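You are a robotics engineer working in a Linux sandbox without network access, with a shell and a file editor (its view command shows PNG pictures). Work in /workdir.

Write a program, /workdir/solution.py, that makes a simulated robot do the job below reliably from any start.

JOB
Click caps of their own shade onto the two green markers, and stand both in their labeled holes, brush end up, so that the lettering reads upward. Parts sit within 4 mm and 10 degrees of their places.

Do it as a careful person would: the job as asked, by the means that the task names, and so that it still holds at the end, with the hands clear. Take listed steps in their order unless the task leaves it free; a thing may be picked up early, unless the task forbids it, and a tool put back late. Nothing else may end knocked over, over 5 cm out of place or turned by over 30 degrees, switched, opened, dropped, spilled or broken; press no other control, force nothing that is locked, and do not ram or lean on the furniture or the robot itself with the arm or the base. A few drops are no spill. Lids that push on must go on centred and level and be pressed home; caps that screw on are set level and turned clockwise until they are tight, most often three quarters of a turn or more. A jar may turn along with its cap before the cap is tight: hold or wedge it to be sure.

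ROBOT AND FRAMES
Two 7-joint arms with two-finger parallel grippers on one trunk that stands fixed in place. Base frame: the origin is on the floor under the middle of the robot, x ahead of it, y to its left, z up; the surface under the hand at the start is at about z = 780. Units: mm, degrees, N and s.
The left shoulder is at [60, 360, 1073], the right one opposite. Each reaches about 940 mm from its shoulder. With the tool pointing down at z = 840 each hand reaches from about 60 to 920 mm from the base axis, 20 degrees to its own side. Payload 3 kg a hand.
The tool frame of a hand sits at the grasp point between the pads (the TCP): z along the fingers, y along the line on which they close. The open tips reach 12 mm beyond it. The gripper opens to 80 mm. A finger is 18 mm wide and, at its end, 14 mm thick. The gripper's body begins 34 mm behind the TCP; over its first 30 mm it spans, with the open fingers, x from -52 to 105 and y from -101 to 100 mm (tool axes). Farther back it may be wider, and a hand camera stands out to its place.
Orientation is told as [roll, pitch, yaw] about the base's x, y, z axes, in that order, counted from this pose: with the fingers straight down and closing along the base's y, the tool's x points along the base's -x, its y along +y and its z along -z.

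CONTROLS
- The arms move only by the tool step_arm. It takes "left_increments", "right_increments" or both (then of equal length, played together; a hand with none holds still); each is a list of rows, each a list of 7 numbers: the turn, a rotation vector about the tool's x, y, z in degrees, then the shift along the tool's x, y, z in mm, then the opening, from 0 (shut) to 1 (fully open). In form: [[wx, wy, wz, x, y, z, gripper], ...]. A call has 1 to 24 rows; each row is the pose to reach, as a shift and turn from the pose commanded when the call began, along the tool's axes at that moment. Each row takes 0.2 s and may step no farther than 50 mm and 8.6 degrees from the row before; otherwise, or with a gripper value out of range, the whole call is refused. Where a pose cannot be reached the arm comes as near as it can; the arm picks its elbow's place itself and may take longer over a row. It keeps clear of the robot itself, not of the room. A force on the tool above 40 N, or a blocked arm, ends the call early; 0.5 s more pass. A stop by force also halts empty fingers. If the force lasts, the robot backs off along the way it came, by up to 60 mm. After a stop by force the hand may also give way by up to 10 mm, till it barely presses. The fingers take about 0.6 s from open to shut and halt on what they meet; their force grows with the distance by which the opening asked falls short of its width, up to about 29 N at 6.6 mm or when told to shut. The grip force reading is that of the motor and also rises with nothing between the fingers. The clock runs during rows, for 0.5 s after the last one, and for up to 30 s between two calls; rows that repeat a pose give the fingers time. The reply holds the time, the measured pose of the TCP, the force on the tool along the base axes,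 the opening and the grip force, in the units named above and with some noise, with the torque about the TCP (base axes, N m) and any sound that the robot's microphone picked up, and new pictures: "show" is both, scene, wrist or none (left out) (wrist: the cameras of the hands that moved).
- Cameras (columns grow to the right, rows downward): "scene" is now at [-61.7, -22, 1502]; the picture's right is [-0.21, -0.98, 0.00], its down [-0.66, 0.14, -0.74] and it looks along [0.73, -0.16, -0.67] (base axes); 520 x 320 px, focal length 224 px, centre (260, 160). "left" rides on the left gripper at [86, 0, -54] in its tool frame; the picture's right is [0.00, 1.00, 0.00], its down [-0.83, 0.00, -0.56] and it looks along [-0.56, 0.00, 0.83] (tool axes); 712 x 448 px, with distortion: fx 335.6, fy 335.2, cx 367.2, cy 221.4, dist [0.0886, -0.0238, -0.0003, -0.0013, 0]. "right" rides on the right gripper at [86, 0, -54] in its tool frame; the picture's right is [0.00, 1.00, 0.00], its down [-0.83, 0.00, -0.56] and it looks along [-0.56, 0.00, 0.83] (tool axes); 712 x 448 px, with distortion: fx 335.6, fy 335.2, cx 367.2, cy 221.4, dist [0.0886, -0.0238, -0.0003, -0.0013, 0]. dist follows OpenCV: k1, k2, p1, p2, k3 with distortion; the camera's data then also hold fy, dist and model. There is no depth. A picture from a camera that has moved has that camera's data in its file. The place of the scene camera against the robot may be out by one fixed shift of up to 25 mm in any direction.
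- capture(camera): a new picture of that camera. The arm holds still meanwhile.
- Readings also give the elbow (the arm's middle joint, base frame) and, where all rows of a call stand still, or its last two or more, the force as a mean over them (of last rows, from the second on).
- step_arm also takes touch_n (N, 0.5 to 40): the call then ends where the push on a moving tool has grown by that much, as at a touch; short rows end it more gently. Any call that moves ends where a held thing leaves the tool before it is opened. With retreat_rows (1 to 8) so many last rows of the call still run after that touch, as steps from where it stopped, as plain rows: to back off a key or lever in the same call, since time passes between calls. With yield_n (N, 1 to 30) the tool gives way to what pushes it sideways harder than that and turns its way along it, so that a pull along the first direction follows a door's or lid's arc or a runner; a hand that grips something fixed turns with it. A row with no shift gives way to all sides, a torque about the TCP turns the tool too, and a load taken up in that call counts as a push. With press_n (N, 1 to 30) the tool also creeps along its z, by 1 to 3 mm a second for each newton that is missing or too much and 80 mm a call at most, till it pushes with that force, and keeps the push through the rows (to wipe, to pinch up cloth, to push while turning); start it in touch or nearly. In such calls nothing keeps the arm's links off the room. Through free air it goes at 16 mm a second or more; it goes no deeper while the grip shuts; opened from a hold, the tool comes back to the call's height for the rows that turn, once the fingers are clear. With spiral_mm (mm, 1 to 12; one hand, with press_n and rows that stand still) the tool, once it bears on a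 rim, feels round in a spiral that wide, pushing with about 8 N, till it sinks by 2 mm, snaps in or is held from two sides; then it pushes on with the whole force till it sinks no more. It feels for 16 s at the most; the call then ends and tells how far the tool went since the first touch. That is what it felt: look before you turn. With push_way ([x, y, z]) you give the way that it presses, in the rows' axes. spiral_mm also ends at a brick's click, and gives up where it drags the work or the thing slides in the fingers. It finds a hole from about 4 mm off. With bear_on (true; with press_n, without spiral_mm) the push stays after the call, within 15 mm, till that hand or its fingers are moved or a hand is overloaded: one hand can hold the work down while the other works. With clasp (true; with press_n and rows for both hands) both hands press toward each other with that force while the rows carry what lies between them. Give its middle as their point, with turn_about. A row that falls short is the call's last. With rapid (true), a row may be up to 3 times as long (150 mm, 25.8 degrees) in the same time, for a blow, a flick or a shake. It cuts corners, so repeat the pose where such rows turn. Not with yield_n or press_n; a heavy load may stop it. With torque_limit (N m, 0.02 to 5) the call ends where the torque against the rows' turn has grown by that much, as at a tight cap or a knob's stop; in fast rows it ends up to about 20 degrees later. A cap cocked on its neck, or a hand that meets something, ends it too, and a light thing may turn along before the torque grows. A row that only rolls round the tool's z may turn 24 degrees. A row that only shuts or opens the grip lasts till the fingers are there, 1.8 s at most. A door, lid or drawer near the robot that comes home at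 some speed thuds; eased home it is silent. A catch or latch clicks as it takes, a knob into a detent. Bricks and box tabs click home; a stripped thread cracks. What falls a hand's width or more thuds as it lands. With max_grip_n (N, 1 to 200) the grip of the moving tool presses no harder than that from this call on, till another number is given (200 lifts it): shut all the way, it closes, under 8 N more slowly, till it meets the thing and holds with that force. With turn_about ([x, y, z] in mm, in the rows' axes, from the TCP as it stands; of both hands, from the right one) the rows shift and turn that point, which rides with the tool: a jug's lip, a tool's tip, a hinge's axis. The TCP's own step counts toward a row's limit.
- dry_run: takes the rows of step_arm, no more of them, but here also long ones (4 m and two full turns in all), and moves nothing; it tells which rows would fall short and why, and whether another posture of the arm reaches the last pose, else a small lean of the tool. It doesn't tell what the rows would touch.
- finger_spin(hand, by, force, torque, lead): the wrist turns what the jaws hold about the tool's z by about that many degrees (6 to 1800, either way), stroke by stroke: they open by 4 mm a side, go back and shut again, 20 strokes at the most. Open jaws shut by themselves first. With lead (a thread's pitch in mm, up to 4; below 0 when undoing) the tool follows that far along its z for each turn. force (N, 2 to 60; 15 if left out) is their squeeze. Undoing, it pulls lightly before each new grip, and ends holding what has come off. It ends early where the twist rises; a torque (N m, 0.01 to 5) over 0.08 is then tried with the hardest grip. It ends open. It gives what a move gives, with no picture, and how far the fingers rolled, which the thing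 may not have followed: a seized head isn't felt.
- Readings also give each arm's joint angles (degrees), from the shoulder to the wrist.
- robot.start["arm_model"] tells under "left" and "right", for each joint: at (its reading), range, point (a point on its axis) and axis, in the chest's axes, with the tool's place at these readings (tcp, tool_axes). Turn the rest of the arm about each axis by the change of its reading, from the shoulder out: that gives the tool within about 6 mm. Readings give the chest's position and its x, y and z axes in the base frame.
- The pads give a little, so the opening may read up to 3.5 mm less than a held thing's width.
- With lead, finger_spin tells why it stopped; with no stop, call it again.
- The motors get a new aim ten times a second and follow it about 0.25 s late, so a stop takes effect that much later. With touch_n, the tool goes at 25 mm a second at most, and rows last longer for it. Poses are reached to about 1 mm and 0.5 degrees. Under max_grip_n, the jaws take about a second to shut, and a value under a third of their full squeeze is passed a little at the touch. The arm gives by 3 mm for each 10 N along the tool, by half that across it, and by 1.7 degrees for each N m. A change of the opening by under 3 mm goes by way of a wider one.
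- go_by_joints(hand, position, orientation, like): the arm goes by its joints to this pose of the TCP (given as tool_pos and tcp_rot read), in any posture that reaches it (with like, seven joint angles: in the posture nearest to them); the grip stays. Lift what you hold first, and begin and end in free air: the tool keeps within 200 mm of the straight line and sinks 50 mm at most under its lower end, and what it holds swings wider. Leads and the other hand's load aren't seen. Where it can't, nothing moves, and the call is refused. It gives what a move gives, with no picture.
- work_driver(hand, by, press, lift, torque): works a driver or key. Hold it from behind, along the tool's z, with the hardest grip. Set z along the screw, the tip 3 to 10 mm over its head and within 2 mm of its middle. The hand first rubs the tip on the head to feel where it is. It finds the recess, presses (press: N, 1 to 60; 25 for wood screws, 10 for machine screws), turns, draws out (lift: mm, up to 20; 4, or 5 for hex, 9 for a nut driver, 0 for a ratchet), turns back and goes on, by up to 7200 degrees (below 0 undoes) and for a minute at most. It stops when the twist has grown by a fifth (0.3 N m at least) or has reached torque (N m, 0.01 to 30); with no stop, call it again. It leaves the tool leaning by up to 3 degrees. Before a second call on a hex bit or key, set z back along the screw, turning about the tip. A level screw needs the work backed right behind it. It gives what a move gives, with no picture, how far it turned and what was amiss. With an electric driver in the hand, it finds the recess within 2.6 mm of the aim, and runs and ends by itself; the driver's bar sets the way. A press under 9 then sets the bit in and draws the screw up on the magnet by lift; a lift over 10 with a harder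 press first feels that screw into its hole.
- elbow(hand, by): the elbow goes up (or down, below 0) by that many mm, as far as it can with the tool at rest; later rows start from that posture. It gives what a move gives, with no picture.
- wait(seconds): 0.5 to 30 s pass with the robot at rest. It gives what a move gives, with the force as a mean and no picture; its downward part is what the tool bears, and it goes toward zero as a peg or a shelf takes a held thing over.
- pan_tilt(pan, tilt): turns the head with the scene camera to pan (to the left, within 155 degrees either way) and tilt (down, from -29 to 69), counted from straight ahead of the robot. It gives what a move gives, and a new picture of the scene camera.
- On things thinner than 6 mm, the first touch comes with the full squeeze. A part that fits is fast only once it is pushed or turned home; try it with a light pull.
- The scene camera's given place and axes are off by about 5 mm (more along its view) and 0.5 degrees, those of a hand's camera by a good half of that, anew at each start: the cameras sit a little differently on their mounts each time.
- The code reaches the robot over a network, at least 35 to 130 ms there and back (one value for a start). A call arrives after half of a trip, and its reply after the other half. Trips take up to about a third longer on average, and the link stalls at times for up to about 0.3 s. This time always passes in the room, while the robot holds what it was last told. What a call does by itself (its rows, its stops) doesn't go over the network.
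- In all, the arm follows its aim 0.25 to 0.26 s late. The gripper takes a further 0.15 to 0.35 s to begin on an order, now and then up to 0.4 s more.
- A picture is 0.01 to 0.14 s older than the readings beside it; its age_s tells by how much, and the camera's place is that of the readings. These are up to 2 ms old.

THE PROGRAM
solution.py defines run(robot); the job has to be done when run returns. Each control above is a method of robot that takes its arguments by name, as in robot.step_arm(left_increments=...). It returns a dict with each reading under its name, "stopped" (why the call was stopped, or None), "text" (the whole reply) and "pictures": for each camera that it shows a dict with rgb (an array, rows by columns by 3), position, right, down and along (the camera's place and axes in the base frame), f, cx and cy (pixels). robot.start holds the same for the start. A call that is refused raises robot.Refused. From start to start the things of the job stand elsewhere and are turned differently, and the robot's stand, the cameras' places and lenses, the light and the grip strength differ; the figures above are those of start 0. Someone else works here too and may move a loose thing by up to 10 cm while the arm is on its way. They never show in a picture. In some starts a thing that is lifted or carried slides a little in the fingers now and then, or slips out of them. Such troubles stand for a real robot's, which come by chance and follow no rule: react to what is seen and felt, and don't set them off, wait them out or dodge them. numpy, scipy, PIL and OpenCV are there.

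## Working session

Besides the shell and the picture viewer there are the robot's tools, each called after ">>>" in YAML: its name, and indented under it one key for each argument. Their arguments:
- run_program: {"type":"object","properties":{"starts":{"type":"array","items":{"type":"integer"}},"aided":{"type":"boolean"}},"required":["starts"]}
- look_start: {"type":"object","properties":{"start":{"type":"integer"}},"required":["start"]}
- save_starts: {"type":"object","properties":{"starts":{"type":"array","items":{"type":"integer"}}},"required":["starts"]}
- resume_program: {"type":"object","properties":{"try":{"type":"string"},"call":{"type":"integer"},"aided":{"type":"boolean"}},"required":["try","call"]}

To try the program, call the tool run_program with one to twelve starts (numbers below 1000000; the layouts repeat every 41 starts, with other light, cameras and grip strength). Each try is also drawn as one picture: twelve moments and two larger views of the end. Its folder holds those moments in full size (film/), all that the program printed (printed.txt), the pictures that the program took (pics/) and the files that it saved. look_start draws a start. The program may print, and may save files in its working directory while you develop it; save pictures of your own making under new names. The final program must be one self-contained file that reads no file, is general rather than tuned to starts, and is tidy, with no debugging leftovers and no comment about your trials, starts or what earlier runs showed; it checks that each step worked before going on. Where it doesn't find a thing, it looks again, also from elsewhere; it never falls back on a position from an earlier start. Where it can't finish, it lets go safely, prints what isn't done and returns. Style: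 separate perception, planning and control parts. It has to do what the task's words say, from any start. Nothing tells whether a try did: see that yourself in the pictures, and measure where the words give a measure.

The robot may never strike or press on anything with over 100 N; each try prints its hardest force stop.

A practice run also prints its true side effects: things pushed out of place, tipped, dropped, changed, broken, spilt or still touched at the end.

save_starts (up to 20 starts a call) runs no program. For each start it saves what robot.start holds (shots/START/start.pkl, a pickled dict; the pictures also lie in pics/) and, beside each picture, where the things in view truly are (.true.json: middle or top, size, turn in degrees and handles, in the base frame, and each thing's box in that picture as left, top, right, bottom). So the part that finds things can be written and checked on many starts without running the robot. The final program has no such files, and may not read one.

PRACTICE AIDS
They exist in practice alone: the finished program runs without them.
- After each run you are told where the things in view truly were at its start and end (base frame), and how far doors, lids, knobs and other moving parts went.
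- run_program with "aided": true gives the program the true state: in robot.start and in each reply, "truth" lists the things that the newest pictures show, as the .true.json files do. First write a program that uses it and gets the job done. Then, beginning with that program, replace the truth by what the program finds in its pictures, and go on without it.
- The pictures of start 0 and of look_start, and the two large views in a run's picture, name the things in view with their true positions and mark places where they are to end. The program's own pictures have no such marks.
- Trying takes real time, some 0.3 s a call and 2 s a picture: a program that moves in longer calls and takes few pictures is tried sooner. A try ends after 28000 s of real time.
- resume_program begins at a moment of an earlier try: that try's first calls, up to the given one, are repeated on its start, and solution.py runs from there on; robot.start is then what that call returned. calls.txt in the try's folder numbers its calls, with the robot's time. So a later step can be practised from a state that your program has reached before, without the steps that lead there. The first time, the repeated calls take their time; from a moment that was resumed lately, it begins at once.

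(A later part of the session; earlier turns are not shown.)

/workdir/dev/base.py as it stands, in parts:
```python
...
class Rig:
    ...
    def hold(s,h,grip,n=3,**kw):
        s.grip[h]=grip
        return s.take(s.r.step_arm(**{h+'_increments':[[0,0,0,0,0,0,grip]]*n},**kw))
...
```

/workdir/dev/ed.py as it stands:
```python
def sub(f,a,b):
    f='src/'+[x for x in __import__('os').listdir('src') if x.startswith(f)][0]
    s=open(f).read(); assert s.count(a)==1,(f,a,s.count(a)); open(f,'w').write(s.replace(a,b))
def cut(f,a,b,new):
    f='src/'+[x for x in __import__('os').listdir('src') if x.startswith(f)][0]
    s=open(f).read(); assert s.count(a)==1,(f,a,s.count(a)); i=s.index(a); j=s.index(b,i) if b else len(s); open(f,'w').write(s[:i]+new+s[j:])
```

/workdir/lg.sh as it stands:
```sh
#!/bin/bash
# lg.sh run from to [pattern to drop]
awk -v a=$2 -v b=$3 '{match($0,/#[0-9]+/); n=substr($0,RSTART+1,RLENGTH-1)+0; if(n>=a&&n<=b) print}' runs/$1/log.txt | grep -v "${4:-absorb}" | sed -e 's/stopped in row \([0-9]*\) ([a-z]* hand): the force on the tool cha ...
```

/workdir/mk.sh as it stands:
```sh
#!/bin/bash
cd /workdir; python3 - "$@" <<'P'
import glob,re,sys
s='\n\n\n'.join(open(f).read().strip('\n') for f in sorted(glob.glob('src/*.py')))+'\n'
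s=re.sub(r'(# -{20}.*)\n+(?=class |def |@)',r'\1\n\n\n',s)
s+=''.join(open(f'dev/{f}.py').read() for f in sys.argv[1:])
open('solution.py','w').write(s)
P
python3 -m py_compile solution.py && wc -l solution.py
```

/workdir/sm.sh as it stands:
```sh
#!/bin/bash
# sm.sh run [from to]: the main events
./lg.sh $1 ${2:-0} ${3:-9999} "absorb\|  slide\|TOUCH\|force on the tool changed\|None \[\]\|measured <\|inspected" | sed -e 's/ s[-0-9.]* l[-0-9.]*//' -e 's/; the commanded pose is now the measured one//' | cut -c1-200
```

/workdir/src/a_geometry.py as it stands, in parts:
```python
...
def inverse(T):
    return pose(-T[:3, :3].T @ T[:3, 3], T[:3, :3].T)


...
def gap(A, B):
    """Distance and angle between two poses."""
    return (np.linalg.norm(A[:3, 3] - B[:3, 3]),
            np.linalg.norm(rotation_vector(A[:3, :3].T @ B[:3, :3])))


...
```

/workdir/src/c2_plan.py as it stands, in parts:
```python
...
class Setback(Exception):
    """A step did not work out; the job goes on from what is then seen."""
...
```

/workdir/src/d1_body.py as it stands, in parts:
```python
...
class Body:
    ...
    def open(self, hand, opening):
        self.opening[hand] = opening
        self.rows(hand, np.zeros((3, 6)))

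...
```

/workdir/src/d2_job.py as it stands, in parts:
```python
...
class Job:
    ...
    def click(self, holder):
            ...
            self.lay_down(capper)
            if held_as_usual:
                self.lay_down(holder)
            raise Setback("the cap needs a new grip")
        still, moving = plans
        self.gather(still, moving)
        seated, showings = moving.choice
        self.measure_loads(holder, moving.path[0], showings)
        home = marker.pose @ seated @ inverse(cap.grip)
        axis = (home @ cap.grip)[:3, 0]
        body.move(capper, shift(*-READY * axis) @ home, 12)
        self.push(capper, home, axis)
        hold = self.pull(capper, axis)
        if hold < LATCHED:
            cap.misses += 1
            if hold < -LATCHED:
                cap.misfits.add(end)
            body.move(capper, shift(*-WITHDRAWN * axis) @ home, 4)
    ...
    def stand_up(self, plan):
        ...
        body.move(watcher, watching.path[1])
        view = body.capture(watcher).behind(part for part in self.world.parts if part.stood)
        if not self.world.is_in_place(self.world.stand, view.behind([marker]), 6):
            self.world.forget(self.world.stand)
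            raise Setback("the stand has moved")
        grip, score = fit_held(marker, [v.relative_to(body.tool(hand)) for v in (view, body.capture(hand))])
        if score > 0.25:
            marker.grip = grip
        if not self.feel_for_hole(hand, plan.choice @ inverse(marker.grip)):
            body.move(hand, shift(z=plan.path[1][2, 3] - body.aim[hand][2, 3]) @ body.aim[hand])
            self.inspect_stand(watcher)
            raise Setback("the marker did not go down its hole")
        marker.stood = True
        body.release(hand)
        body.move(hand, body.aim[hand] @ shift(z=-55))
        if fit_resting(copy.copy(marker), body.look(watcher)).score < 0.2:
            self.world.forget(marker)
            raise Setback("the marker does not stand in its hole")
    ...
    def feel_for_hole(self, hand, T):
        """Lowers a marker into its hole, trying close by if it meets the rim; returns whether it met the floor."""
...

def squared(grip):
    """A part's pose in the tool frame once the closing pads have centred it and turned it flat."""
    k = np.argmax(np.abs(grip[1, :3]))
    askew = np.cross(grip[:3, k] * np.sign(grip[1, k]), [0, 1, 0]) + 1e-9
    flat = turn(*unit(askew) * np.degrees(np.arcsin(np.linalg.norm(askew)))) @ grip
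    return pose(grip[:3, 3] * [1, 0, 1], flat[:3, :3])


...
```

```bash
cd /workdir; grep -l "forearm leant" runs/*/log.txt; python3 - <<'P'
exec(open('dev/ed.py').read())
sub('d2','''        home = marker.pose @ seated @ inverse(cap.grip)
''','''        home = as_planned(marker.pose @ seated @ inverse(cap.grip), moving.path[-1])
''')
sub('d2','''        if not self.feel_for_hole(hand, plan.choice @ inverse(marker.grip)):
''','''        if not self.feel_for_hole(hand, as_planned(plan.choice @ inverse(marker.grip), plan.path[2])):
''')
sub('d2','''def squared(grip):''','''def as_planned(T, planned):
    """A corrected tool pose, if it is so near to the planned one that the plan's clearances still hold."""
    distance, angle = gap(T, planned)
    if distance > 20 or angle > 8:
        raise Setback("a load has shifted in the fingers")
    return T


def squared(grip):''')
P
cat src/c1_arm.py; grep -h "the .* was stopped\|finds no way\|fell short\|ERROR" runs/02[5-9]*/log.txt runs/03*/log.txt | cut -c1-160
```

```text
runs/025_start17/log.txt

# ---------------------------------------------------------------- planning: the arms

LIMB_RADIUS = 75.0


class Arm:
    """Kinematics of one arm, worked out for many postures at once."""

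    SEEDS = [(0, 10, 10, 120, roll, 70, twist) for roll in (0, 90) for twist in (-150, -45, 60)]
    STRAIGHT = 32.0  # the elbow's angle, short of which the arm loses its reach outward

    def __init__(self, start, hand):
        model = start["arm_model"][hand]
        chest = pose(start["chest position"], np.array(start["chest axes"]).T)
        self.side = SIDE[hand]
        self.zero = np.array(model["at"])
        self.low, self.high = np.array(model["range"]).T
        self.low[3] = self.STRAIGHT
        self.points = carry(chest, model["point"])
        self.axes = unit(np.array(model["axis"]) @ chest[:3, :3].T)
        self.tool = chest @ pose(model["tcp"], np.array(model["tool_axes"]).T)

    def forward(self, joints):
        """The tool's pose, and each joint's axis and a point on it."""
        R, t = np.tile(np.eye(3), (len(joints), 1, 1)), np.zeros((len(joints), 3))
        axes, points = [], []
        for axis, point, angle in zip(self.axes, self.points, np.radians(joints - self.zero).T[..., None, None]):
            axes.append(R @ axis)
            points.append(R @ point + t)
            K = np.cross(np.eye(3), axis)
            R = R @ (np.eye(3) + np.sin(angle) * K + (1 - np.cos(angle)) * K @ K)
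            t = points[-1] - R @ point
        T = np.tile(np.eye(4), (len(joints), 1, 1))
        T[:, :3, :3], T[:, :3, 3] = R, t
        return T @ self.tool, np.stack(axes, 1), np.stack(points, 1)

    def distance(self, start, end):
        """How far the tool travels from one posture to another."""
        places = self.forward(np.linspace(start, end, 10))[0][:, :3, 3]
        return np.linalg.norm(np.diff(places, axis=0), axis=1).sum()

    def limbs(self, joints):
        """For each posture, the centres of a chain of balls that covers the arm from the shoulder to the wrist."""
        points = self.forward(joints)[2]
        return np.concatenate([np.linspace(points[:, a], points[:, b], 8, axis=1) for a, b in ((1, 3), (3, 5))], 1)

    def solve(self, goals, joints, rounds):
        """Postures for goal poses, sought from the given ones, and their strain: infinite if out of reach."""
        middle, half = (self.high + self.low) / 2, (self.high - self.low) / 2
        for k in range(rounds):
            T, axes, points = self.forward(joints)
            error = np.c_[(goals - T)[:, :3, 3] / 300, np.cross(T[:, :3, :3], goals[:, :3, :3], axis=1).sum(2) / 2]
            J = np.concatenate([np.cross(axes, T[:, None, :3, 3] - points) / 300, axes], 2)
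            ease = (-0.3 * ((joints - middle) / half) ** 3 * (k < rounds - 4))[:, None]
            push = np.linalg.solve(J.transpose(0, 2, 1) @ J + 1e-3 * np.eye(6), (error - (ease @ J)[:, 0])[..., None])
            step = ease[:, 0] + (J @ push)[..., 0]
            step *= 0.4 / np.maximum(np.abs(step).max(1, keepdims=True), 0.4)
            joints = np.clip(joints + np.degrees(step), self.low + 3, self.high - 3)
        T, _, points = self.forward(joints)
        elbow, wrist = points[:, 3], points[:, 4]
        miss = np.abs((goals - T)[:, :3] * [100, 100, 100, 1]).max((1, 2))
        strain = (10 * (ramp(np.minimum(joints - self.low, self.high - joints), 30, 0) ** 2).sum(1)
                  + 10 * ramp(elbow[:, 2], TABLE_Z + 330, TABLE_Z + 200) + 10 * ramp(self.side * elbow[:, 1], 250, 100)
                  + 5 * ramp(wrist[:, 2], TABLE_Z + 160, TABLE_Z + 80))
        possible = (miss < 1.5) & (wrist[:, 2] > TABLE_Z + 80) & (elbow[:, 2] > TABLE_Z + 200)
        return joints, np.where(possible, strain, np.inf)

    def follow(self, paths, now):
        """For each path of tool poses, the best posture to begin it in and what it costs from the posture now."""
        seeds = np.vstack([now, self.SEEDS])
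        goals = np.repeat(np.array(paths), len(seeds), axis=0)
        first, strain = self.solve(goals[:, 0], np.tile(seeds, (len(paths), 1)), 30)
        joints, live = first.copy(), np.isfinite(strain)
        for k in range(1, goals.shape[1]):
            if live.any():
                joints[live], more = self.solve(goals[live, k], joints[live], 10)
                strain[live] = np.maximum(strain[live], more)
                live = np.isfinite(strain)
        cost = (strain + np.abs(first - now).sum(1) / 150).reshape(len(paths), -1)
        best = cost.argmin(1) + len(seeds) * np.arange(len(paths))
        return first[best], cost.min(1)

[229s #116] !! SETBACK in click the right hand was stopped: stopped in row 9 (right hand): the arm was blocked; the commanded pose is now the measured one
```

```bash
cd /workdir; grep -B7 -A3 "forearm leant" runs/025_start17/log.txt | cut -c1-230 | head -16; grep -l "leant" runs/*/log.txt | tr '\n' ' '
```

```text
[741s #351]   inspected <light cap [753.6  77.5 787.4] h24 up0.00 c[] s0.97 l1.54>
[754s #357]      step_arm left [753.1, 76.9, 800.3] F [-1.0, 0.7, 0.2] w 32.0 None []
[754s #357]       slide left err [-0.6 -0.5  0.2] [0.1 0.1 0.2] other [ 508.8 -420.  1000.1] [-0.2  0.5  0.2]
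[756s #358]      step_arm left [754.1, 76.7, 793.5] F [-0.3, -0.3, -0.3] w 32.0 None []
[756s #358]       slide left err [ 0.4 -0.7 -0.6] [0.1 0.1 0.2] other [ 508.8 -420.  1000.1] [-0.1 -0.3  0.3]
[760s #360]   picked <light cap [754.   77.5 863.5] h24 up0.00 c[] s0.97 l1.54 grip[-0.1 -0.   5.9] a-0.2 b0.0> 13.3
[760s #360] click right
[764s #361]      go_by_joints right [586.3, -6.9, 1065.6] F [-5.5, -3.2, -3.9] w 12.7 None ['the left forearm leant on something, up to 7 N']
[766s #362]      step_arm left [754.2, 78.9, 922.4] F [0.6, 1.3, -0.1] w 13.3 None ['the left forearm leant on something, up to 7 N']
[783s #375]    fit_held <light cap [ 548.2   61.5 1163.9] h-0 up-0.71 c[] s0.97 l1.54 grip[-0.1 -0.   5.9] a-0.2 b0.0> -> <light cap [ 548.2   61.5 1163.9] h-0 up-0.71 c[] s0.95 l1.54 grip[-0.3  0.2  6.3] a-0.2 b-0.5>
[783s #375]    fit_held <light marker [ 592.6    0.4 1068.8] h-180 up0.71 c[-1] s0.85 l2.03 grip[-2.1  0.   7.2] a0.3 b0.5> -> <light marker [ 592.6    0.4 1068.8] h-180 up0.71 c[-1] s0.65 l2.03 grip[-4.6  0.3 13.1] a-10.5 b0.3>
[783s #375]   measured <light cap [ 548.1   61.  1164. ] h0 up-0.71 c[] s0.97 l1.54 grip[-0.3  0.2  6.3] a-0.2 b-0.5> <light marker [ 596.5    5.3 1069.4] h-168 up0.63 c[-1] s0.85 l2.03 grip[-4.6  0.3 13.1] a-10.5 b0.3>
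runs/025_start17/log.txt runs/033_start116/log.txt 
```

```bash
cd /workdir; ./mk.sh && python3 t_lint.py | grep -v "^2 [12] -"; cp -r src old/src_34; ./mk.sh hook
```

```text
2012 solution.py
2106 solution.py
```

>>> run_program:
  starts: [116,205,207,211,218,219,220,222,223,228,231,234]
  aided: false

```text
start 116: the program ran to its end; ended at 682 s after 379 calls; force stops 0; side effects: none; picture: runs/034_start116/film.png
truly, at the start (base frame, mm): light green marker middle [566.0, -171.0, 790.0], turned 144.0 degrees; dark green marker middle [671.0, 78.0, 786.0], turned -126.0 degrees; light green brush tip cap middle [720.0, 63.0, 787.0], turned 32.0 degrees; light green fine tip cap middle [652.0, 169.0, 787.0], turned 89.0 degrees; dark green brush tip cap middle [545.0, 95.0, 797.0], turned -90.0 degrees; spray button middle [580.0, 475.0, 892.0], slid to -0.0 (shut 0.0, open 6.0); stamp cleaner spray middle [580.0, 475.0, 830.0], turned -90.0 degrees; wooden marker stand middle [560.0, 212.0, 803.0], turned -90.0 degrees; stamp scrubber middle [575.0, 340.0, 786.0], turned -88.0 degrees; grid paper pad middle [606.0, -90.0, 782.0], turned -106.0 degrees; turtle card strip middle [609.0, -56.0, 784.0]; flower stamp middle [700.0, 325.0, 789.0], turned -100.0 degrees; star stamp middle [695.0, 405.0, 789.0], turned -70.0 degrees; thanks stamp middle [695.0, 235.0, 789.0], turned -82.0 degrees; dark green fine tip cap middle [609.0, 122.0, 787.0], turned 54.0 degrees; turtle stamp middle [794.0, -29.0, 789.0], turned -40.0 degrees
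truly, at the end (base frame, mm): light green marker middle [560.0, 193.0, 884.0], turned 180.0 degrees; dark green marker middle [560.0, 232.0, 884.0], turned -180.0 degrees; light green brush tip cap middle [560.0, 193.0, 931.0], turned 0.0 degrees; dark green brush tip cap middle [560.0, 232.0, 931.0], turned 0.0 degrees; stamp cleaner spray middle [580.0, 475.0, 830.0], turned -90.0 degrees; stamp scrubber middle [575.0, 340.0, 786.0], turned -88.0 degrees; white card panel middle [598.0, -395.0, 780.0]; green card strip middle [590.0, -510.0, 780.0]; dark green fine tip cap middle [560.0, 232.0, 807.0], turned 0.0 degrees; gift box lid middle [575.0, 640.0, 816.0], turned -84.0 degrees; wooden marker stand middle [560.0, 212.0, 803.0], turned -90.0 degrees; gift box middle [575.0, 640.0, 800.0], turned -84.0 degrees; star stamp middle [695.0, 405.0, 789.0], turned -70.0 degrees; dotted embossing plate middle [575.0, -675.0, 783.0], turned -88.0 degrees; flower stamp middle [700.0, 325.0, 789.0], turned -100.0 degrees; thanks stamp middle [695.0, 235.0, 789.0], turned -82.0 degrees
truly, parts that move: spray button slides from 0 (shut) to 6 (open) mm: -0 at the start, -0 to -0 on the way, -0 at the end; turtle stamp case lid turns from 0 (shut) to 178 (open) degrees: -0 at the start, -0 to -0 on the way, -0 at the end; square punch lever turns from 0 (shut) to 20 (open) degrees: -0 at the start, -0 to -0 on the way, -0 at the end; square punch ram slides from 0 (shut) to 8 (open) mm: -0 at the start, -0 to -0 on the way, -0 at the end
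Setback: something slipped out of the left hand

start 205: the program ran to its end; ended at 643 s after 342 calls; force stops 0; side effects: none; picture: runs/034_start205/film.png
truly, at the start (base frame, mm): light green marker middle [706.0, -343.0, 790.0], turned 162.0 degrees; dark green marker middle [803.0, -15.0, 786.0], turned -123.0 degrees; light green brush tip cap middle [781.0, -74.0, 787.0], turned 50.0 degrees; light green fine tip cap middle [774.0, 122.0, 787.0], turned 66.0 degrees; dark green brush tip cap middle [676.0, -4.0, 797.0], turned -87.0 degrees; wooden marker stand middle [710.0, 112.0, 803.0], turned -90.0 degrees; turtle card strip middle [712.0, -221.0, 784.0]; grid paper pad middle [719.0, -254.0, 782.0], turned -88.0 degrees; stamp scrubber middle [725.0, 240.0, 786.0], turned -88.0 degrees; stamp cleaner spray middle [730.0, 375.0, 830.0], turned -90.0 degrees; dark green fine tip cap middle [739.0, 26.0, 787.0], turned 57.0 degrees; white card panel middle [748.0, -495.0, 780.0]; thanks stamp middle [845.0, 135.0, 789.0], turned -82.0 degrees; flower stamp middle [850.0, 225.0, 789.0], turned -100.0 degrees
truly, at the end (base frame, mm): light green marker middle [710.0, 93.0, 884.0], turned -178.0 degrees; dark green marker middle [710.0, 133.0, 884.0], turned 179.0 degrees; light green brush tip cap middle [710.0, 93.0, 931.0], turned 2.0 degrees; dark green brush tip cap middle [710.0, 133.0, 931.0], turned 0.0 degrees; stamp cleaner spray middle [730.0, 375.0, 830.0], turned -90.0 degrees; gift box lid middle [725.0, 540.0, 816.0], turned -84.0 degrees; gift box middle [725.0, 540.0, 800.0], turned -84.0 degrees; white card panel middle [748.0, -495.0, 780.0]; grid paper pad middle [719.0, -254.0, 782.0], turned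 -88.0 degrees; stamp scrubber middle [725.0, 240.0, 786.0], turned -88.0 degrees; turtle card strip middle [712.0, -221.0, 784.0]; green card strip middle [740.0, -610.0, 780.0]; star stamp middle [845.0, 305.0, 789.0], turned -70.0 degrees; dark green fine tip cap middle [710.0, 133.0, 807.0], turned -1.0 degrees; wooden marker stand middle [710.0, 112.0, 803.0], turned -90.0 degrees; flower stamp middle [850.0, 225.0, 789.0], turned -100.0 degrees
truly, parts that move: square punch lever turns from 0 (shut) to 20 (open) degrees: -0 at the start, -0 to -0 on the way, -0 at the end; stamp press lid turns from 0 (shut) to 178 (open) degrees: -0 at the start, -0 to -0 on the way, -0 at the end; turtle stamp case lid turns from 0 (shut) to 178 (open) degrees: -0 at the start, -0 to -0 on the way, -0 at the end; spray button slides from 0 (shut) to 6 (open) mm: -0 at the start, -0 to -0 on the way, -0 at the end; square punch ram slides from 0 (shut) to 8 (open) mm: -0 at the start, -0 to -0 on the way, -0 at the end

start 207: the program ran to its end; ended at 672 s after 377 calls; force stops 0; side effects: none; picture: runs/034_start207/film.png
truly, at the start (base frame, mm): light green marker middle [660.0, -342.0, 790.0], turned 145.0 degrees; dark green marker middle [802.0, 29.0, 786.0], turned -113.0 degrees; light green brush tip cap middle [810.0, -106.0, 787.0], turned 33.0 degrees; light green fine tip cap middle [682.0, -24.0, 787.0], turned 72.0 degrees; dark green brush tip cap middle [675.0, 18.0, 797.0], turned -77.0 degrees; wooden marker stand middle [660.0, 112.0, 803.0], turned -90.0 degrees; spray button middle [680.0, 375.0, 892.0], slid to -0.0 (shut 0.0, open 6.0); stamp scrubber middle [675.0, 240.0, 786.0], turned -88.0 degrees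; grid paper pad middle [698.0, -261.0, 782.0], turned -105.0 degrees; stamp cleaner spray middle [680.0, 375.0, 830.0], turned -90.0 degrees; turtle card strip middle [701.0, -227.0, 784.0]; dark green fine tip cap middle [731.0, 59.0, 787.0], turned 67.0 degrees; thanks stamp middle [795.0, 135.0, 789.0], turned -82.0 degrees; flower stamp middle [800.0, 225.0, 789.0], turned -100.0 degrees; star stamp middle [795.0, 305.0, 789.0], turned -70.0 degrees; white card panel middle [698.0, -495.0, 780.0]
truly, at the end (base frame, mm): light green marker middle [659.0, 93.0, 884.0], turned 180.0 degrees; dark green marker middle [659.0, 131.0, 884.0], turned 179.0 degrees; light green brush tip cap middle [659.0, 93.0, 931.0], turned 0.0 degrees; dark green brush tip cap middle [659.0, 131.0, 931.0], turned 89.0 degrees; stamp cleaner spray middle [680.0, 375.0, 830.0], turned -90.0 degrees; gift box lid middle [675.0, 540.0, 816.0], turned -84.0 degrees; gift box middle [675.0, 540.0, 800.0], turned -84.0 degrees; white card panel middle [698.0, -495.0, 780.0]; stamp scrubber middle [675.0, 240.0, 786.0], turned -88.0 degrees; grid paper pad middle [698.0, -261.0, 782.0], turned -105.0 degrees; green card strip middle [690.0, -610.0, 780.0]; turtle card strip middle [701.0, -227.0, 784.0]; star stamp middle [795.0, 305.0, 789.0], turned -70.0 degrees; dark green fine tip cap middle [659.0, 131.0, 807.0], turned -1.0 degrees; wooden marker stand middle [660.0, 112.0, 803.0], turned -90.0 degrees; flower stamp middle [800.0, 225.0, 789.0], turned -100.0 degrees
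truly, parts that move: spray button slides from 0 (shut) to 6 (open) mm: -0 at the start, -0 to -0 on the way, -0 at the end; turtle stamp case lid turns from 0 (shut) to 178 (open) degrees: -0 at the start, -0 to -0 on the way, -0 at the end; stamp press lid turns from 0 (shut) to 178 (open) degrees: -0 at the start, -0 to -0 on the way, -0 at the end; square punch ram slides from 0 (shut) to 8 (open) mm: -0 at the start, -0 to -0 on the way, -0 at the end; square punch lever turns from 0 (shut) to 20 (open) degrees: -0 at the start, -0 to -0 on the way, -0 at the end

start 211: the program ran to its end; ended at 903 s after 514 calls; force stops 0; side effects: none; picture: runs/034_start211/film.png
truly, at the start (base frame, mm): light green marker middle [503.0, -214.0, 790.0], turned 143.0 degrees; dark green marker middle [616.0, 91.0, 786.0], turned -122.0 degrees; light green brush tip cap middle [662.0, 16.0, 787.0], turned 31.0 degrees; light green fine tip cap middle [539.0, 47.0, 787.0], turned 79.0 degrees; dark green brush tip cap middle [488.0, 100.0, 797.0], turned -86.0 degrees; wooden marker stand middle [510.0, 212.0, 803.0], turned -90.0 degrees; spray button middle [530.0, 475.0, 892.0], slid to -0.0 (shut 0.0, open 6.0); grid paper pad middle [544.0, -134.0, 782.0], turned -107.0 degrees; turtle card strip middle [548.0, -101.0, 784.0]; stamp scrubber middle [525.0, 340.0, 786.0], turned -88.0 degrees; dark green fine tip cap middle [551.0, 131.0, 787.0], turned 58.0 degrees; thanks stamp middle [645.0, 235.0, 789.0], turned -82.0 degrees; turtle stamp case lid middle [789.0, -179.0, 794.0], turned to -0.0 degrees (shut 0.0, open 178.0); square punch lever middle [754.0, -400.0, 833.0], turned to -0.0 degrees (shut 0.0, open 20.0); flower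 stamp middle [650.0, 325.0, 789.0], turned -100.0 degrees; white card panel middle [548.0, -395.0, 780.0]
truly, at the end (base frame, mm): light green marker middle [510.0, 193.0, 884.0], turned -179.0 degrees; dark green marker middle [510.0, 232.0, 884.0], turned -180.0 degrees; light green brush tip cap middle [510.0, 193.0, 931.0], turned 1.0 degrees; dark green brush tip cap middle [510.0, 232.0, 931.0], turned 0.0 degrees; stamp cleaner spray middle [530.0, 475.0, 830.0], turned -90.0 degrees; stamp scrubber middle [525.0, 340.0, 786.0], turned -88.0 degrees; white card panel middle [548.0, -395.0, 780.0]; green card strip middle [540.0, -510.0, 780.0]; dark green fine tip cap middle [510.0, 232.0, 807.0], turned 0.0 degrees; gift box lid middle [525.0, 640.0, 816.0], turned -84.0 degrees; wooden marker stand middle [510.0, 212.0, 803.0], turned -90.0 degrees; gift box middle [525.0, 640.0, 800.0], turned -84.0 degrees; star stamp middle [645.0, 405.0, 789.0], turned -70.0 degrees; dotted embossing plate middle [525.0, -675.0, 783.0], turned -88.0 degrees; flower stamp middle [650.0, 325.0, 789.0], turned -100.0 degrees; grid paper pad middle [545.0, -134.0, 782.0], turned -107.0 degrees
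truly, parts that move: spray button slides from 0 (shut) to 6 (open) mm: -0 at the start, -0 to -0 on the way, -0 at the end; turtle stamp case lid turns from 0 (shut) to 178 (open) degrees: -0 at the start, -0 to -0 on the way, -0 at the end; square punch lever turns from 0 (shut) to 20 (open) degrees: -0 at the start, -0 to -0 on the way, -0 at the end; square punch ram slides from 0 (shut) to 8 (open) mm: -0 at the start, -0 to -0 on the way, -0 at the end
Setback: something slipped out of the left hand
Setback: the cap does not stay on this end
Setback: something slipped out of the left hand
Setback: the cap needs a new grip

start 218: the program ran to its end; ended at 606 s after 342 calls; force stops 0; side effects: none; picture: runs/034_start218/film.png
truly, at the start (base frame, mm): light green marker middle [564.0, -304.0, 790.0], turned 141.0 degrees; dark green marker middle [651.0, -16.0, 786.0], turned -129.0 degrees; light green brush tip cap middle [729.0, -78.0, 787.0], turned 29.0 degrees; light green fine tip cap middle [715.0, 13.0, 787.0], turned 64.0 degrees; dark green brush tip cap middle [526.0, 8.0, 797.0], turned -93.0 degrees; spray button middle [580.0, 375.0, 892.0], slid to -0.0 (shut 0.0, open 6.0); stamp cleaner spray middle [580.0, 375.0, 830.0], turned -90.0 degrees; star stamp middle [695.0, 305.0, 789.0], turned -70.0 degrees; flower stamp middle [700.0, 225.0, 789.0], turned -100.0 degrees; stamp scrubber middle [575.0, 240.0, 786.0], turned -88.0 degrees; thanks stamp middle [695.0, 135.0, 789.0], turned -82.0 degrees; wooden marker stand middle [560.0, 112.0, 803.0], turned -90.0 degrees; red ink cube lid middle [810.0, 330.0, 794.0], turned -78.0 degrees; gold ink pad lid middle [820.0, 225.0, 794.0], turned -93.0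 degrees; red ink cube middle [810.0, 330.0, 787.0], turned -78.0 degrees; gold ink pad middle [820.0, 225.0, 787.0], turned -93.0 degrees
truly, at the end (base frame, mm): light green marker middle [561.0, 93.0, 884.0], turned 180.0 degrees; dark green marker middle [560.0, 133.0, 884.0], turned -175.0 degrees; light green brush tip cap middle [561.0, 93.0, 931.0], turned 0.0 degrees; dark green brush tip cap middle [560.0, 133.0, 931.0], turned 4.0 degrees; stamp cleaner spray middle [580.0, 375.0, 830.0], turned -90.0 degrees; gift box lid middle [575.0, 540.0, 816.0], turned -84.0 degrees; gift box middle [575.0, 540.0, 800.0], turned -84.0 degrees; white card panel middle [598.0, -495.0, 780.0]; stamp scrubber middle [575.0, 240.0, 786.0], turned -88.0 degrees; green card strip middle [590.0, -610.0, 780.0]; grid paper pad middle [607.0, -225.0, 782.0], turned -109.0 degrees; star stamp middle [695.0, 305.0, 789.0], turned -70.0 degrees; turtle card strip middle [612.0, -192.0, 784.0]; dark green fine tip cap middle [560.0, 133.0, 807.0], turned 5.0 degrees; wooden marker stand middle [560.0, 112.0, 803.0], turned -90.0 degrees; flower stamp middle [700.0, 225.0, 789.0], turned -100.0 degrees
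truly, parts that move: spray button slides from 0 (shut) to 6 (open) mm: -0 at the start, -0 to -0 on the way, -0 at the end; square punch lever turns from 0 (shut) to 20 (open) degrees: -0 at the start, -0 to -0 on the way, -0 at the end; turtle stamp case lid turns from 0 (shut) to 178 (open) degrees: -0 at the start, -0 to -0 on the way, -0 at the end; stamp press lid turns from 0 (shut) to 178 (open) degrees: -0 at the start, -0 to -0 on the way, -0 at the end; square punch ram slides from 0 (shut) to 8 (open) mm: -0 at the start, -0 to -0 on the way, -0 at the end

start 219: the program ran to its end; ended at 659 s after 354 calls; force stops 0; side effects: none; picture: runs/034_start219/film.png
truly, at the start (base frame, mm): light green marker middle [593.0, -152.0, 790.0], turned 148.0 degrees; dark green marker middle [716.0, 182.0, 786.0], turned -125.0 degrees; light green brush tip cap middle [731.0, 92.0, 787.0], turned 36.0 degrees; light green fine tip cap middle [757.0, 250.0, 787.0], turned 37.0 degrees; dark green brush tip cap middle [589.0, 198.0, 797.0], turned -89.0 degrees; grid paper pad middle [627.0, -68.0, 782.0], turned -102.0 degrees; turtle card strip middle [628.0, -35.0, 784.0]; wooden marker stand middle [610.0, 312.0, 803.0], turned -90.0 degrees; white card panel middle [648.0, -295.0, 780.0]; stamp scrubber middle [625.0, 440.0, 786.0], turned -88.0 degrees; spray button middle [630.0, 575.0, 892.0], slid to -0.0 (shut 0.0, open 6.0); dark green fine tip cap middle [653.0, 226.0, 787.0], turned 55.0 degrees; stamp cleaner spray middle [630.0, 575.0, 830.0], turned -90.0 degrees; green card strip middle [640.0, -410.0, 780.0]; square punch lever middle [854.0, -300.0, 833.0], turned to -0.0 degrees (shut 0.0, open 20.0);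 thanks stamp middle [745.0, 335.0, 789.0], turned -82.0 degrees
truly, at the end (base frame, mm): light green marker middle [610.0, 291.0, 884.0], turned 180.0 degrees; dark green marker middle [610.0, 332.0, 884.0], turned 179.0 degrees; light green brush tip cap middle [610.0, 291.0, 931.0], turned 0.0 degrees; dark green brush tip cap middle [610.0, 332.0, 931.0], turned -1.0 degrees; stamp cleaner spray middle [630.0, 575.0, 830.0], turned -90.0 degrees; green card strip middle [640.0, -410.0, 780.0]; stamp scrubber middle [625.0, 440.0, 786.0], turned -88.0 degrees; dotted embossing plate middle [625.0, -575.0, 783.0], turned -88.0 degrees; white card panel middle [648.0, -295.0, 780.0]; dark green fine tip cap middle [610.0, 332.0, 807.0], turned -1.0 degrees; gift box lid middle [625.0, 740.0, 816.0], turned -84.0 degrees; wooden marker stand middle [610.0, 312.0, 803.0], turned -90.0 degrees; gift box middle [625.0, 740.0, 800.0], turned -84.0 degrees; star stamp middle [745.0, 505.0, 789.0], turned -70.0 degrees; flower stamp middle [750.0, 425.0, 789.0], turned -100.0 degrees; small white card middle [760.0, -565.0, 780.0]
truly, parts that move: spray button slides from 0 (shut) to 6 (open) mm: -0 at the start, -0 to -0 on the way, -0 at the end; square punch lever turns from 0 (shut) to 20 (open) degrees: -0 at the start, -0 to -0 on the way, -0 at the end; turtle stamp case lid turns from 0 (shut) to 178 (open) degrees: -0 at the start, -0 to -0 on the way, -0 at the end; square punch ram slides from 0 (shut) to 8 (open) mm: -0 at the start, -0 to -0 on the way, -0 at the end

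start 220: the program ran to its end; ended at 792 s after 451 calls; force stops 0; side effects: none; picture: runs/034_start220/film.png
truly, at the start (base frame, mm): light green marker middle [633.0, -219.0, 790.0], turned 173.0 degrees; dark green marker middle [729.0, 85.0, 786.0], turned -126.0 degrees; light green brush tip cap middle [656.0, 60.0, 787.0], turned 61.0 degrees; light green fine tip cap middle [754.0, 125.0, 787.0], turned 46.0 degrees; dark green brush tip cap middle [603.0, 105.0, 797.0], turned -91.0 degrees; turtle card strip middle [616.0, -98.0, 784.0]; grid paper pad middle [629.0, -129.0, 782.0], turned -77.0 degrees; spray button middle [630.0, 475.0, 892.0], slid to -0.0 (shut 0.0, open 6.0); wooden marker stand middle [610.0, 212.0, 803.0], turned -90.0 degrees; stamp scrubber middle [625.0, 340.0, 786.0], turned -88.0 degrees; white card panel middle [648.0, -395.0, 780.0]; stamp cleaner spray middle [630.0, 475.0, 830.0], turned -90.0 degrees; turtle stamp middle [844.0, -29.0, 789.0], turned -40.0 degrees; dark green fine tip cap middle [668.0, 131.0, 787.0], turned 54.0 degrees; turtle stamp case lid middle [889.0, -179.0, 794.0], turned to -0.0 degrees (shut 0.0, open 178.0); turtle stamp case middle [889.0, -174.0, 784.0], turned -92.0 degrees
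truly, at the end (base frame, mm): light green marker middle [610.0, 192.0, 884.0], turned -179.0 degrees; dark green marker middle [610.0, 233.0, 884.0], turned -177.0 degrees; light green brush tip cap middle [610.0, 192.0, 931.0], turned 1.0 degrees; dark green brush tip cap middle [610.0, 233.0, 931.0], turned 92.0 degrees; stamp cleaner spray middle [630.0, 475.0, 830.0], turned -90.0 degrees; stamp scrubber middle [625.0, 340.0, 786.0], turned -88.0 degrees; white card panel middle [648.0, -395.0, 780.0]; green card strip middle [640.0, -510.0, 780.0]; dark green fine tip cap middle [610.0, 233.0, 807.0], turned 3.0 degrees; gift box lid middle [625.0, 640.0, 816.0], turned -84.0 degrees; wooden marker stand middle [610.0, 212.0, 803.0], turned -90.0 degrees; gift box middle [625.0, 640.0, 800.0], turned -84.0 degrees; star stamp middle [745.0, 405.0, 789.0], turned -70.0 degrees; dotted embossing plate middle [625.0, -675.0, 783.0], turned -88.0 degrees; flower stamp middle [750.0, 325.0, 789.0], turned -100.0 degrees; grid paper pad middle [629.0, -129.0, 782.0], turned -77.0 degrees
truly, parts that move: spray button slides from 0 (shut) to 6 (open) mm: -0 at the start, -0 to -0 on the way, -0 at the end; turtle stamp case lid turns from 0 (shut) to 178 (open) degrees: -0 at the start, -0 to -0 on the way, -0 at the end; square punch lever turns from 0 (shut) to 20 (open) degrees: -0 at the start, -0 to -0 on the way, -0 at the end; square punch ram slides from 0 (shut) to 8 (open) mm: -0 at the start, -0 to -0 on the way, -0 at the end
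Setback: something slipped out of the right hand
Setback: a load has shifted in the fingers
Setback: something slipped out of the right hand

start 222: the program ran to its end; ended at 792 s after 440 calls; force stops 0; side effects: none; picture: runs/034_start222/film.png
truly, at the start (base frame, mm): light green marker middle [624.0, -204.0, 790.0], turned 139.0 degrees; dark green marker middle [787.0, 85.0, 786.0], turned -126.0 degrees; light green brush tip cap middle [800.0, 13.0, 787.0], turned 27.0 degrees; light green fine tip cap middle [803.0, 135.0, 787.0], turned 43.0 degrees; dark green brush tip cap middle [661.0, 103.0, 797.0], turned -91.0 degrees; wooden marker stand middle [660.0, 212.0, 803.0], turned -90.0 degrees; stamp scrubber middle [675.0, 340.0, 786.0], turned -88.0 degrees; spray button middle [680.0, 475.0, 892.0], slid to -0.0 (shut 0.0, open 6.0); dark green fine tip cap middle [725.0, 130.0, 787.0], turned 54.0 degrees; grid paper pad middle [672.0, -128.0, 782.0], turned -111.0 degrees; stamp cleaner spray middle [680.0, 475.0, 830.0], turned -90.0 degrees; thanks stamp middle [795.0, 235.0, 789.0], turned -82.0 degrees; turtle card strip middle [678.0, -95.0, 784.0]; flower stamp middle [800.0, 325.0, 789.0], turned -100.0 degrees; white card panel middle [698.0, -395.0, 780.0]; star stamp middle [795.0, 405.0, 789.0], turned -70.0 degrees
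truly, at the end (base frame, mm): light green marker middle [660.0, 193.0, 884.0], turned -179.0 degrees; dark green marker middle [661.0, 233.0, 884.0], turned -180.0 degrees; light green brush tip cap middle [660.0, 193.0, 931.0], turned 0.0 degrees; dark green brush tip cap middle [661.0, 233.0, 931.0], turned 0.0 degrees; stamp cleaner spray middle [680.0, 475.0, 830.0], turned -90.0 degrees; stamp scrubber middle [675.0, 340.0, 786.0], turned -88.0 degrees; white card panel middle [698.0, -395.0, 780.0]; green card strip middle [690.0, -510.0, 780.0]; dark green fine tip cap middle [661.0, 233.0, 807.0], turned 0.0 degrees; gift box lid middle [675.0, 640.0, 816.0], turned -84.0 degrees; wooden marker stand middle [660.0, 212.0, 803.0], turned -90.0 degrees; gift box middle [675.0, 640.0, 800.0], turned -84.0 degrees; star stamp middle [795.0, 405.0, 789.0], turned -70.0 degrees; dotted embossing plate middle [675.0, -675.0, 783.0], turned -88.0 degrees; flower stamp middle [800.0, 325.0, 789.0], turned -100.0 degrees; grid paper pad middle [672.0, -128.0, 782.0], turned -111.0 degrees
truly, parts that move: spray button slides from 0 (shut) to 6 (open) mm: -0 at the start, -0 to -0 on the way, -0 at the end; turtle stamp case lid turns from 0 (shut) to 178 (open) degrees: -0 at the start, -0 to -0 on the way, -0 at the end; square punch ram slides from 0 (shut) to 8 (open) mm: -0 at the start, -0 to -0 on the way, -0 at the end; square punch lever turns from 0 (shut) to 20 (open) degrees: -0 at the start, -0 to -0 on the way, -0 at the end
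Setback: something slipped out of the left hand
Setback: something slipped out of the left hand

start 223: the program ran to its end; ended at 637 s after 352 calls; force stops 0; side effects: none; picture: runs/034_start223/film.png
truly, at the start (base frame, mm): light green marker middle [533.0, -304.0, 790.0], turned 166.0 degrees; dark green marker middle [603.0, 50.0, 786.0], turned -120.0 degrees; light green brush tip cap middle [588.0, -30.0, 787.0], turned 54.0 degrees; light green fine tip cap middle [682.0, 63.0, 787.0], turned 46.0 degrees; dark green brush tip cap middle [476.0, 54.0, 797.0], turned -84.0 degrees; grid paper pad middle [540.0, -214.0, 782.0], turned -83.0 degrees; turtle card strip middle [530.0, -182.0, 784.0]; spray button middle [530.0, 425.0, 892.0], slid to -0.0 (shut 0.0, open 6.0); wooden marker stand middle [510.0, 162.0, 803.0], turned -90.0 degrees; square punch lever middle [754.0, -450.0, 833.0], turned to -0.0 degrees (shut 0.0, open 20.0); white card panel middle [548.0, -445.0, 780.0]; turtle stamp case lid middle [789.0, -229.0, 794.0], turned to -0.0 degrees (shut 0.0, open 178.0); stamp scrubber middle [525.0, 290.0, 786.0], turned -88.0 degrees; thanks stamp middle [645.0, 185.0, 789.0], turned -82.0 degrees; turtle stamp case middle [789.0, -224.0, 784.0], turned -92.0 degrees; flower stamp middle [650.0, 275.0, 789.0], turned -100.0 degrees
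truly, at the end (base frame, mm): light green marker middle [510.0, 143.0, 884.0], turned 179.0 degrees; dark green marker middle [511.0, 182.0, 884.0], turned 180.0 degrees; light green brush tip cap middle [510.0, 143.0, 931.0], turned -2.0 degrees; dark green brush tip cap middle [511.0, 182.0, 931.0], turned 0.0 degrees; stamp cleaner spray middle [530.0, 425.0, 830.0], turned -90.0 degrees; white card panel middle [548.0, -445.0, 780.0]; gift box lid middle [525.0, 590.0, 816.0], turned -84.0 degrees; stamp scrubber middle [525.0, 290.0, 786.0], turned -88.0 degrees; gift box middle [525.0, 590.0, 800.0], turned -84.0 degrees; green card strip middle [540.0, -560.0, 780.0]; dark green fine tip cap middle [511.0, 182.0, 807.0], turned 0.0 degrees; grid paper pad middle [540.0, -214.0, 782.0], turned -83.0 degrees; wooden marker stand middle [510.0, 162.0, 803.0], turned -90.0 degrees; star stamp middle [645.0, 355.0, 789.0], turned -70.0 degrees; turtle card strip middle [530.0, -182.0, 784.0]; flower stamp middle [650.0, 275.0, 789.0], turned -100.0 degrees
truly, parts that move: spray button slides from 0 (shut) to 6 (open) mm: -0 at the start, -0 to -0 on the way, -0 at the end; square punch lever turns from 0 (shut) to 20 (open) degrees: -0 at the start, -0 to -0 on the way, -0 at the end; turtle stamp case lid turns from 0 (shut) to 178 (open) degrees: -0 at the start, -0 to -0 on the way, -0 at the end; square punch ram slides from 0 (shut) to 8 (open) mm: -0 at the start, -0 to -0 on the way, -0 at the end

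start 228: the program ran to its end; ended at 683 s after 370 calls; force stops 0; side effects: none; picture: runs/034_start228/film.png
truly, at the start (base frame, mm): light green marker middle [570.0, -92.0, 790.0], turned 141.0 degrees; dark green marker middle [721.0, 178.0, 786.0], turned -126.0 degrees; light green brush tip cap middle [738.0, 132.0, 787.0], turned 29.0 degrees; light green fine tip cap middle [727.0, 251.0, 787.0], turned 83.0 degrees; dark green brush tip cap middle [595.0, 195.0, 797.0], turned -90.0 degrees; spray button middle [630.0, 575.0, 892.0], slid to -0.0 (shut 0.0, open 6.0); wooden marker stand middle [610.0, 312.0, 803.0], turned -90.0 degrees; stamp scrubber middle [625.0, 440.0, 786.0], turned -88.0 degrees; grid paper pad middle [615.0, -14.0, 782.0], turned -109.0 degrees; stamp cleaner spray middle [630.0, 575.0, 830.0], turned -90.0 degrees; turtle card strip middle [620.0, 20.0, 784.0]; white card panel middle [648.0, -295.0, 780.0]; square punch lever middle [854.0, -300.0, 833.0], turned to -0.0 degrees (shut 0.0, open 20.0); turtle stamp case lid middle [889.0, -79.0, 794.0], turned to -0.0 degrees (shut 0.0, open 178.0); turtle stamp case middle [889.0, -74.0, 784.0], turned -92.0 degrees; dark green fine tip cap middle [659.0, 222.0, 787.0], turned 54.0 degrees
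truly, at the end (base frame, mm): light green marker middle [610.0, 292.0, 884.0], turned -180.0 degrees; dark green marker middle [610.0, 333.0, 884.0], turned -178.0 degrees; dark green brush tip cap middle [610.0, 333.0, 931.0], turned 1.0 degrees; stamp cleaner spray middle [630.0, 575.0, 830.0], turned -90.0 degrees; green card strip middle [640.0, -410.0, 780.0]; stamp scrubber middle [625.0, 440.0, 786.0], turned -88.0 degrees; dotted embossing plate middle [625.0, -575.0, 783.0], turned -88.0 degrees; white card panel middle [648.0, -295.0, 780.0]; dark green fine tip cap middle [610.0, 333.0, 807.0], turned 2.0 degrees; gift box lid middle [625.0, 740.0, 816.0], turned -84.0 degrees; wooden marker stand middle [610.0, 312.0, 803.0], turned -90.0 degrees; gift box middle [625.0, 740.0, 800.0], turned -84.0 degrees; star stamp middle [745.0, 505.0, 789.0], turned -70.0 degrees; flower stamp middle [750.0, 425.0, 789.0], turned -100.0 degrees; small white card middle [760.0, -565.0, 780.0]; thanks stamp middle [745.0, 335.0, 789.0], turned -82.0 degrees
truly, parts that move: spray button slides from 0 (shut) to 6 (open) mm: -0 at the start, -0 to -0 on the way, -0 at the end; square punch lever turns from 0 (shut) to 20 (open) degrees: -0 at the start, -0 to -0 on the way, -0 at the end; turtle stamp case lid turns from 0 (shut) to 178 (open) degrees: -0 at the start, -0 to -0 on the way, -0 at the end; square punch ram slides from 0 (shut) to 8 (open) mm: -0 at the start, -0 to -0 on the way, -0 at the end

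start 231: the program ran to its end; ended at 665 s after 355 calls; force stops 0; side effects: none; picture: runs/034_start231/film.png
truly, at the start (base frame, mm): light green marker middle [523.0, -298.0, 790.0], turned 150.0 degrees; dark green marker middle [640.0, 26.0, 786.0], turned -122.0 degrees; light green brush tip cap middle [654.0, -50.0, 787.0], turned 37.0 degrees; light green fine tip cap middle [657.0, 75.0, 787.0], turned 46.0 degrees; dark green brush tip cap middle [512.0, 36.0, 797.0], turned -87.0 degrees; spray button middle [530.0, 425.0, 892.0], slid to -0.0 (shut 0.0, open 6.0); wooden marker stand middle [510.0, 162.0, 803.0], turned -90.0 degrees; stamp scrubber middle [525.0, 290.0, 786.0], turned -88.0 degrees; flower stamp middle [650.0, 275.0, 789.0], turned -100.0 degrees; thanks stamp middle [645.0, 185.0, 789.0], turned -82.0 degrees; grid paper pad middle [555.0, -213.0, 782.0], turned -100.0 degrees; stamp cleaner spray middle [530.0, 425.0, 830.0], turned -90.0 degrees; turtle card strip middle [555.0, -180.0, 784.0]; star stamp middle [645.0, 355.0, 789.0], turned -70.0 degrees; dark green fine tip cap middle [575.0, 67.0, 787.0], turned 58.0 degrees; gold ink pad lid middle [770.0, 275.0, 794.0], turned -93.0 degrees
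truly, at the end (base frame, mm): light green marker middle [509.0, 141.0, 884.0], turned 180.0 degrees; dark green marker middle [509.0, 181.0, 884.0], turned 179.0 degrees; light green brush tip cap middle [509.0, 141.0, 931.0], turned 0.0 degrees; dark green brush tip cap middle [509.0, 181.0, 931.0], turned 0.0 degrees; stamp cleaner spray middle [530.0, 425.0, 830.0], turned -90.0 degrees; white card panel middle [548.0, -445.0, 780.0]; gift box lid middle [525.0, 590.0, 816.0], turned -84.0 degrees; stamp scrubber middle [525.0, 290.0, 786.0], turned -88.0 degrees; gift box middle [525.0, 590.0, 800.0], turned -84.0 degrees; green card strip middle [540.0, -560.0, 780.0]; dark green fine tip cap middle [509.0, 181.0, 807.0], turned -1.0 degrees; grid paper pad middle [554.0, -213.0, 782.0], turned -100.0 degrees; wooden marker stand middle [510.0, 162.0, 803.0], turned -90.0 degrees; star stamp middle [645.0, 355.0, 789.0], turned -70.0 degrees; turtle card strip middle [555.0, -180.0, 784.0]; flower stamp middle [650.0, 275.0, 789.0], turned -100.0 degrees
truly, parts that move: spray button slides from 0 (shut) to 6 (open) mm: -0 at the start, -0 to -0 on the way, -0 at the end; turtle stamp case lid turns from 0 (shut) to 178 (open) degrees: -0 at the start, -0 to -0 on the way, -0 at the end; square punch lever turns from 0 (shut) to 20 (open) degrees: -0 at the start, -0 to -0 on the way, -0 at the end; square punch ram slides from 0 (shut) to 8 (open) mm: -0 at the start, -0 to -0 on the way, -0 at the end

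start 234: the program ran to its end; ended at 784 s after 431 calls; force stops 0; side effects: none; picture: runs/034_start234/film.png
truly, at the start (base frame, mm): light green marker middle [542.0, -337.0, 790.0], turned 155.0 degrees; dark green marker middle [604.0, -17.0, 786.0], turned -119.0 degrees; light green brush tip cap middle [648.0, -78.0, 787.0], turned 43.0 degrees; light green fine tip cap middle [651.0, 43.0, 787.0], turned 77.0 degrees; dark green brush tip cap middle [477.0, -15.0, 797.0], turned -83.0 degrees; flower stamp middle [650.0, 225.0, 789.0], turned -100.0 degrees; star stamp middle [645.0, 305.0, 789.0], turned -70.0 degrees; stamp cleaner spray middle [530.0, 375.0, 830.0], turned -90.0 degrees; stamp scrubber middle [525.0, 240.0, 786.0], turned -88.0 degrees; thanks stamp middle [645.0, 135.0, 789.0], turned -82.0 degrees; gold ink pad lid middle [770.0, 225.0, 794.0], turned -93.0 degrees; red ink cube lid middle [760.0, 330.0, 794.0], turned -78.0 degrees; gold ink pad middle [770.0, 225.0, 787.0], turned -93.0 degrees; grid paper pad middle [565.0, -250.0, 782.0], turned -95.0 degrees; turtle card strip middle [562.0, -217.0, 784.0]; wooden marker stand middle [510.0, 112.0, 803.0], turned -90.0 degrees
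truly, at the end (base frame, mm): light green marker middle [509.0, 93.0, 884.0], turned 180.0 degrees; dark green marker middle [510.0, 132.0, 884.0], turned 179.0 degrees; light green brush tip cap middle [509.0, 93.0, 931.0], turned 0.0 degrees; dark green brush tip cap middle [510.0, 132.0, 931.0], turned -1.0 degrees; stamp cleaner spray middle [530.0, 375.0, 830.0], turned -90.0 degrees; gift box lid middle [525.0, 540.0, 816.0], turned -84.0 degrees; gift box middle [525.0, 540.0, 800.0], turned -84.0 degrees; white card panel middle [548.0, -495.0, 780.0]; stamp scrubber middle [525.0, 240.0, 786.0], turned -88.0 degrees; green card strip middle [540.0, -610.0, 780.0]; grid paper pad middle [565.0, -250.0, 782.0], turned -95.0 degrees; turtle card strip middle [562.0, -217.0, 784.0]; star stamp middle [645.0, 305.0, 789.0], turned -70.0 degrees; dark green fine tip cap middle [510.0, 132.0, 807.0], turned -1.0 degrees; wooden marker stand middle [510.0, 112.0, 803.0], turned -90.0 degrees; flower stamp middle [650.0, 225.0, 789.0], turned -100.0 degrees
truly, parts that move: stamp press lid turns from 0 (shut) to 178 (open) degrees: -0 at the start, -0 to -0 on the way, -0 at the end; turtle stamp case lid turns from 0 (shut) to 178 (open) degrees: -0 at the start, -0 to -0 on the way, -0 at the end; square punch lever turns from 0 (shut) to 20 (open) degrees: -0 at the start, -0 to -0 on the way, -0 at the end; square punch ram slides from 0 (shut) to 8 (open) mm: -0 at the start, -0 to -0 on the way, -0 at the end; spray button slides from 0 (shut) to 6 (open) mm: -0 at the start, -0 to -0 on the way, -0 at the end
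Setback: something slipped out of the left hand
Setback: the cap needs a new grip
```

```bash
cd /workdir; grep -c "leant\|ERROR\|posture differs\|refused" runs/033*/log.txt runs/034*/log.txt | grep -v ":0"; grep -h "SETBACK" runs/029*/log.txt runs/03[34]*/log.txt | sed 's/.*SETBACK//' | sort | uniq -c; grep -ho "\['.*'\]$" runs/029*/log.txt runs/03[34]*/log.txt | grep -v "green" | sed 's/[0-9.]\+/N/g' | sort | uniq -c | sort -rn | cut -c1-200 | head; grep -h "END real" runs/034*/log.txt; ./sm.sh 034_start220 | grep -B4 -A7 "shifted" | cut -c1-170
```

```text
runs/033_start107/log.txt:1
runs/033_start116/log.txt:2
runs/033_start132/log.txt:1
      1  in click a load has shifted in the fingers
      2  in click something slipped out of the left hand
      3  in click the cap does not stay on this end
      3  in click the cap needs a new grip
      1  in click the right hand was stopped: stopped in row 9 (right hand): the arm was blocked; the commanded pose is now the measured one
      2  in lay_down something slipped out of the left hand
      9  in measure_loads something slipped out of the left hand
      4  in measure_loads something slipped out of the right hand
     98 ['heard: snap']
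      6 ['the stand']
      2 ['the right wrist leant on something, up to N N']
      2 ['heard: pop']
[682s #379] END real 1139 cpu 118 undone []
[643s #342] END real 1125 cpu 115 undone []
[672s #377] END real 1107 cpu 124 undone []
[903s #514] END real 1592 cpu 157 undone []
[606s #342] END real 1030 cpu 107 undone []
[658s #354] END real 1077 cpu 114 undone []
[792s #451] END real 1328 cpu 135 undone []
[792s #440] END real 1314 cpu 149 undone []
[637s #352] END real 1065 cpu 115 undone []
[683s #370] END real 1132 cpu 107 undone []
[665s #355] END real 1179 cpu 119 undone []
[784s #431] END real 1368 cpu 141 undone []
[166s #87] click left
[166s #87] meeting cost 19.6 holder [559. -21.4 988.6] [-0. -1. 0.] capper [559. -38. 944.4] [0. 1. 0.] z [127.7 168.6 168.6 271.6 271.8 127.9 164.4]
[206s #114] fit_held dark marker [17.8 -0. 7.2] a-180.0 b-0.0 -> s0.88 [17.6 0. 9.4] a-171.8 b-0.1>
[206s #114] fit_held dark cap [0.5 0. 9.4] a0.2 b0.0 -> s0.99 [0.9 0. 9.9] a0.4 b0.0>
[206s #114] !! SETBACK in click a load has shifted in the fingers
[206s #114] click left
[206s #114] meeting cost 15.6 holder [559. -21.8 989.2] [ 0. -1. 0.1] capper [559. -38.5 945.6] [-0. 1. 0.] z [128.6 170.1 170. 248. 248.5 129.1 165.6]
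[226s #126] slipped at ('right', array([ 621.9, -44.6, 1028.1]), array([ 556.7, -108.2, 907.9])) front [469. 211.4 780. ]
[226s #126] !! SETBACK in measure_loads something slipped out of the right hand
[239s #135] pick right <dark cap [ 557.8 -134.4 786.8] h90 c[]> cap
[266s #148] picked <dark cap [ 557.7 -132.8 865.3] h-90 up0.01 c[] grip[-0.3 -0. 6.6] a-0.6 b0.0> 12.5
[266s #148] click left
```

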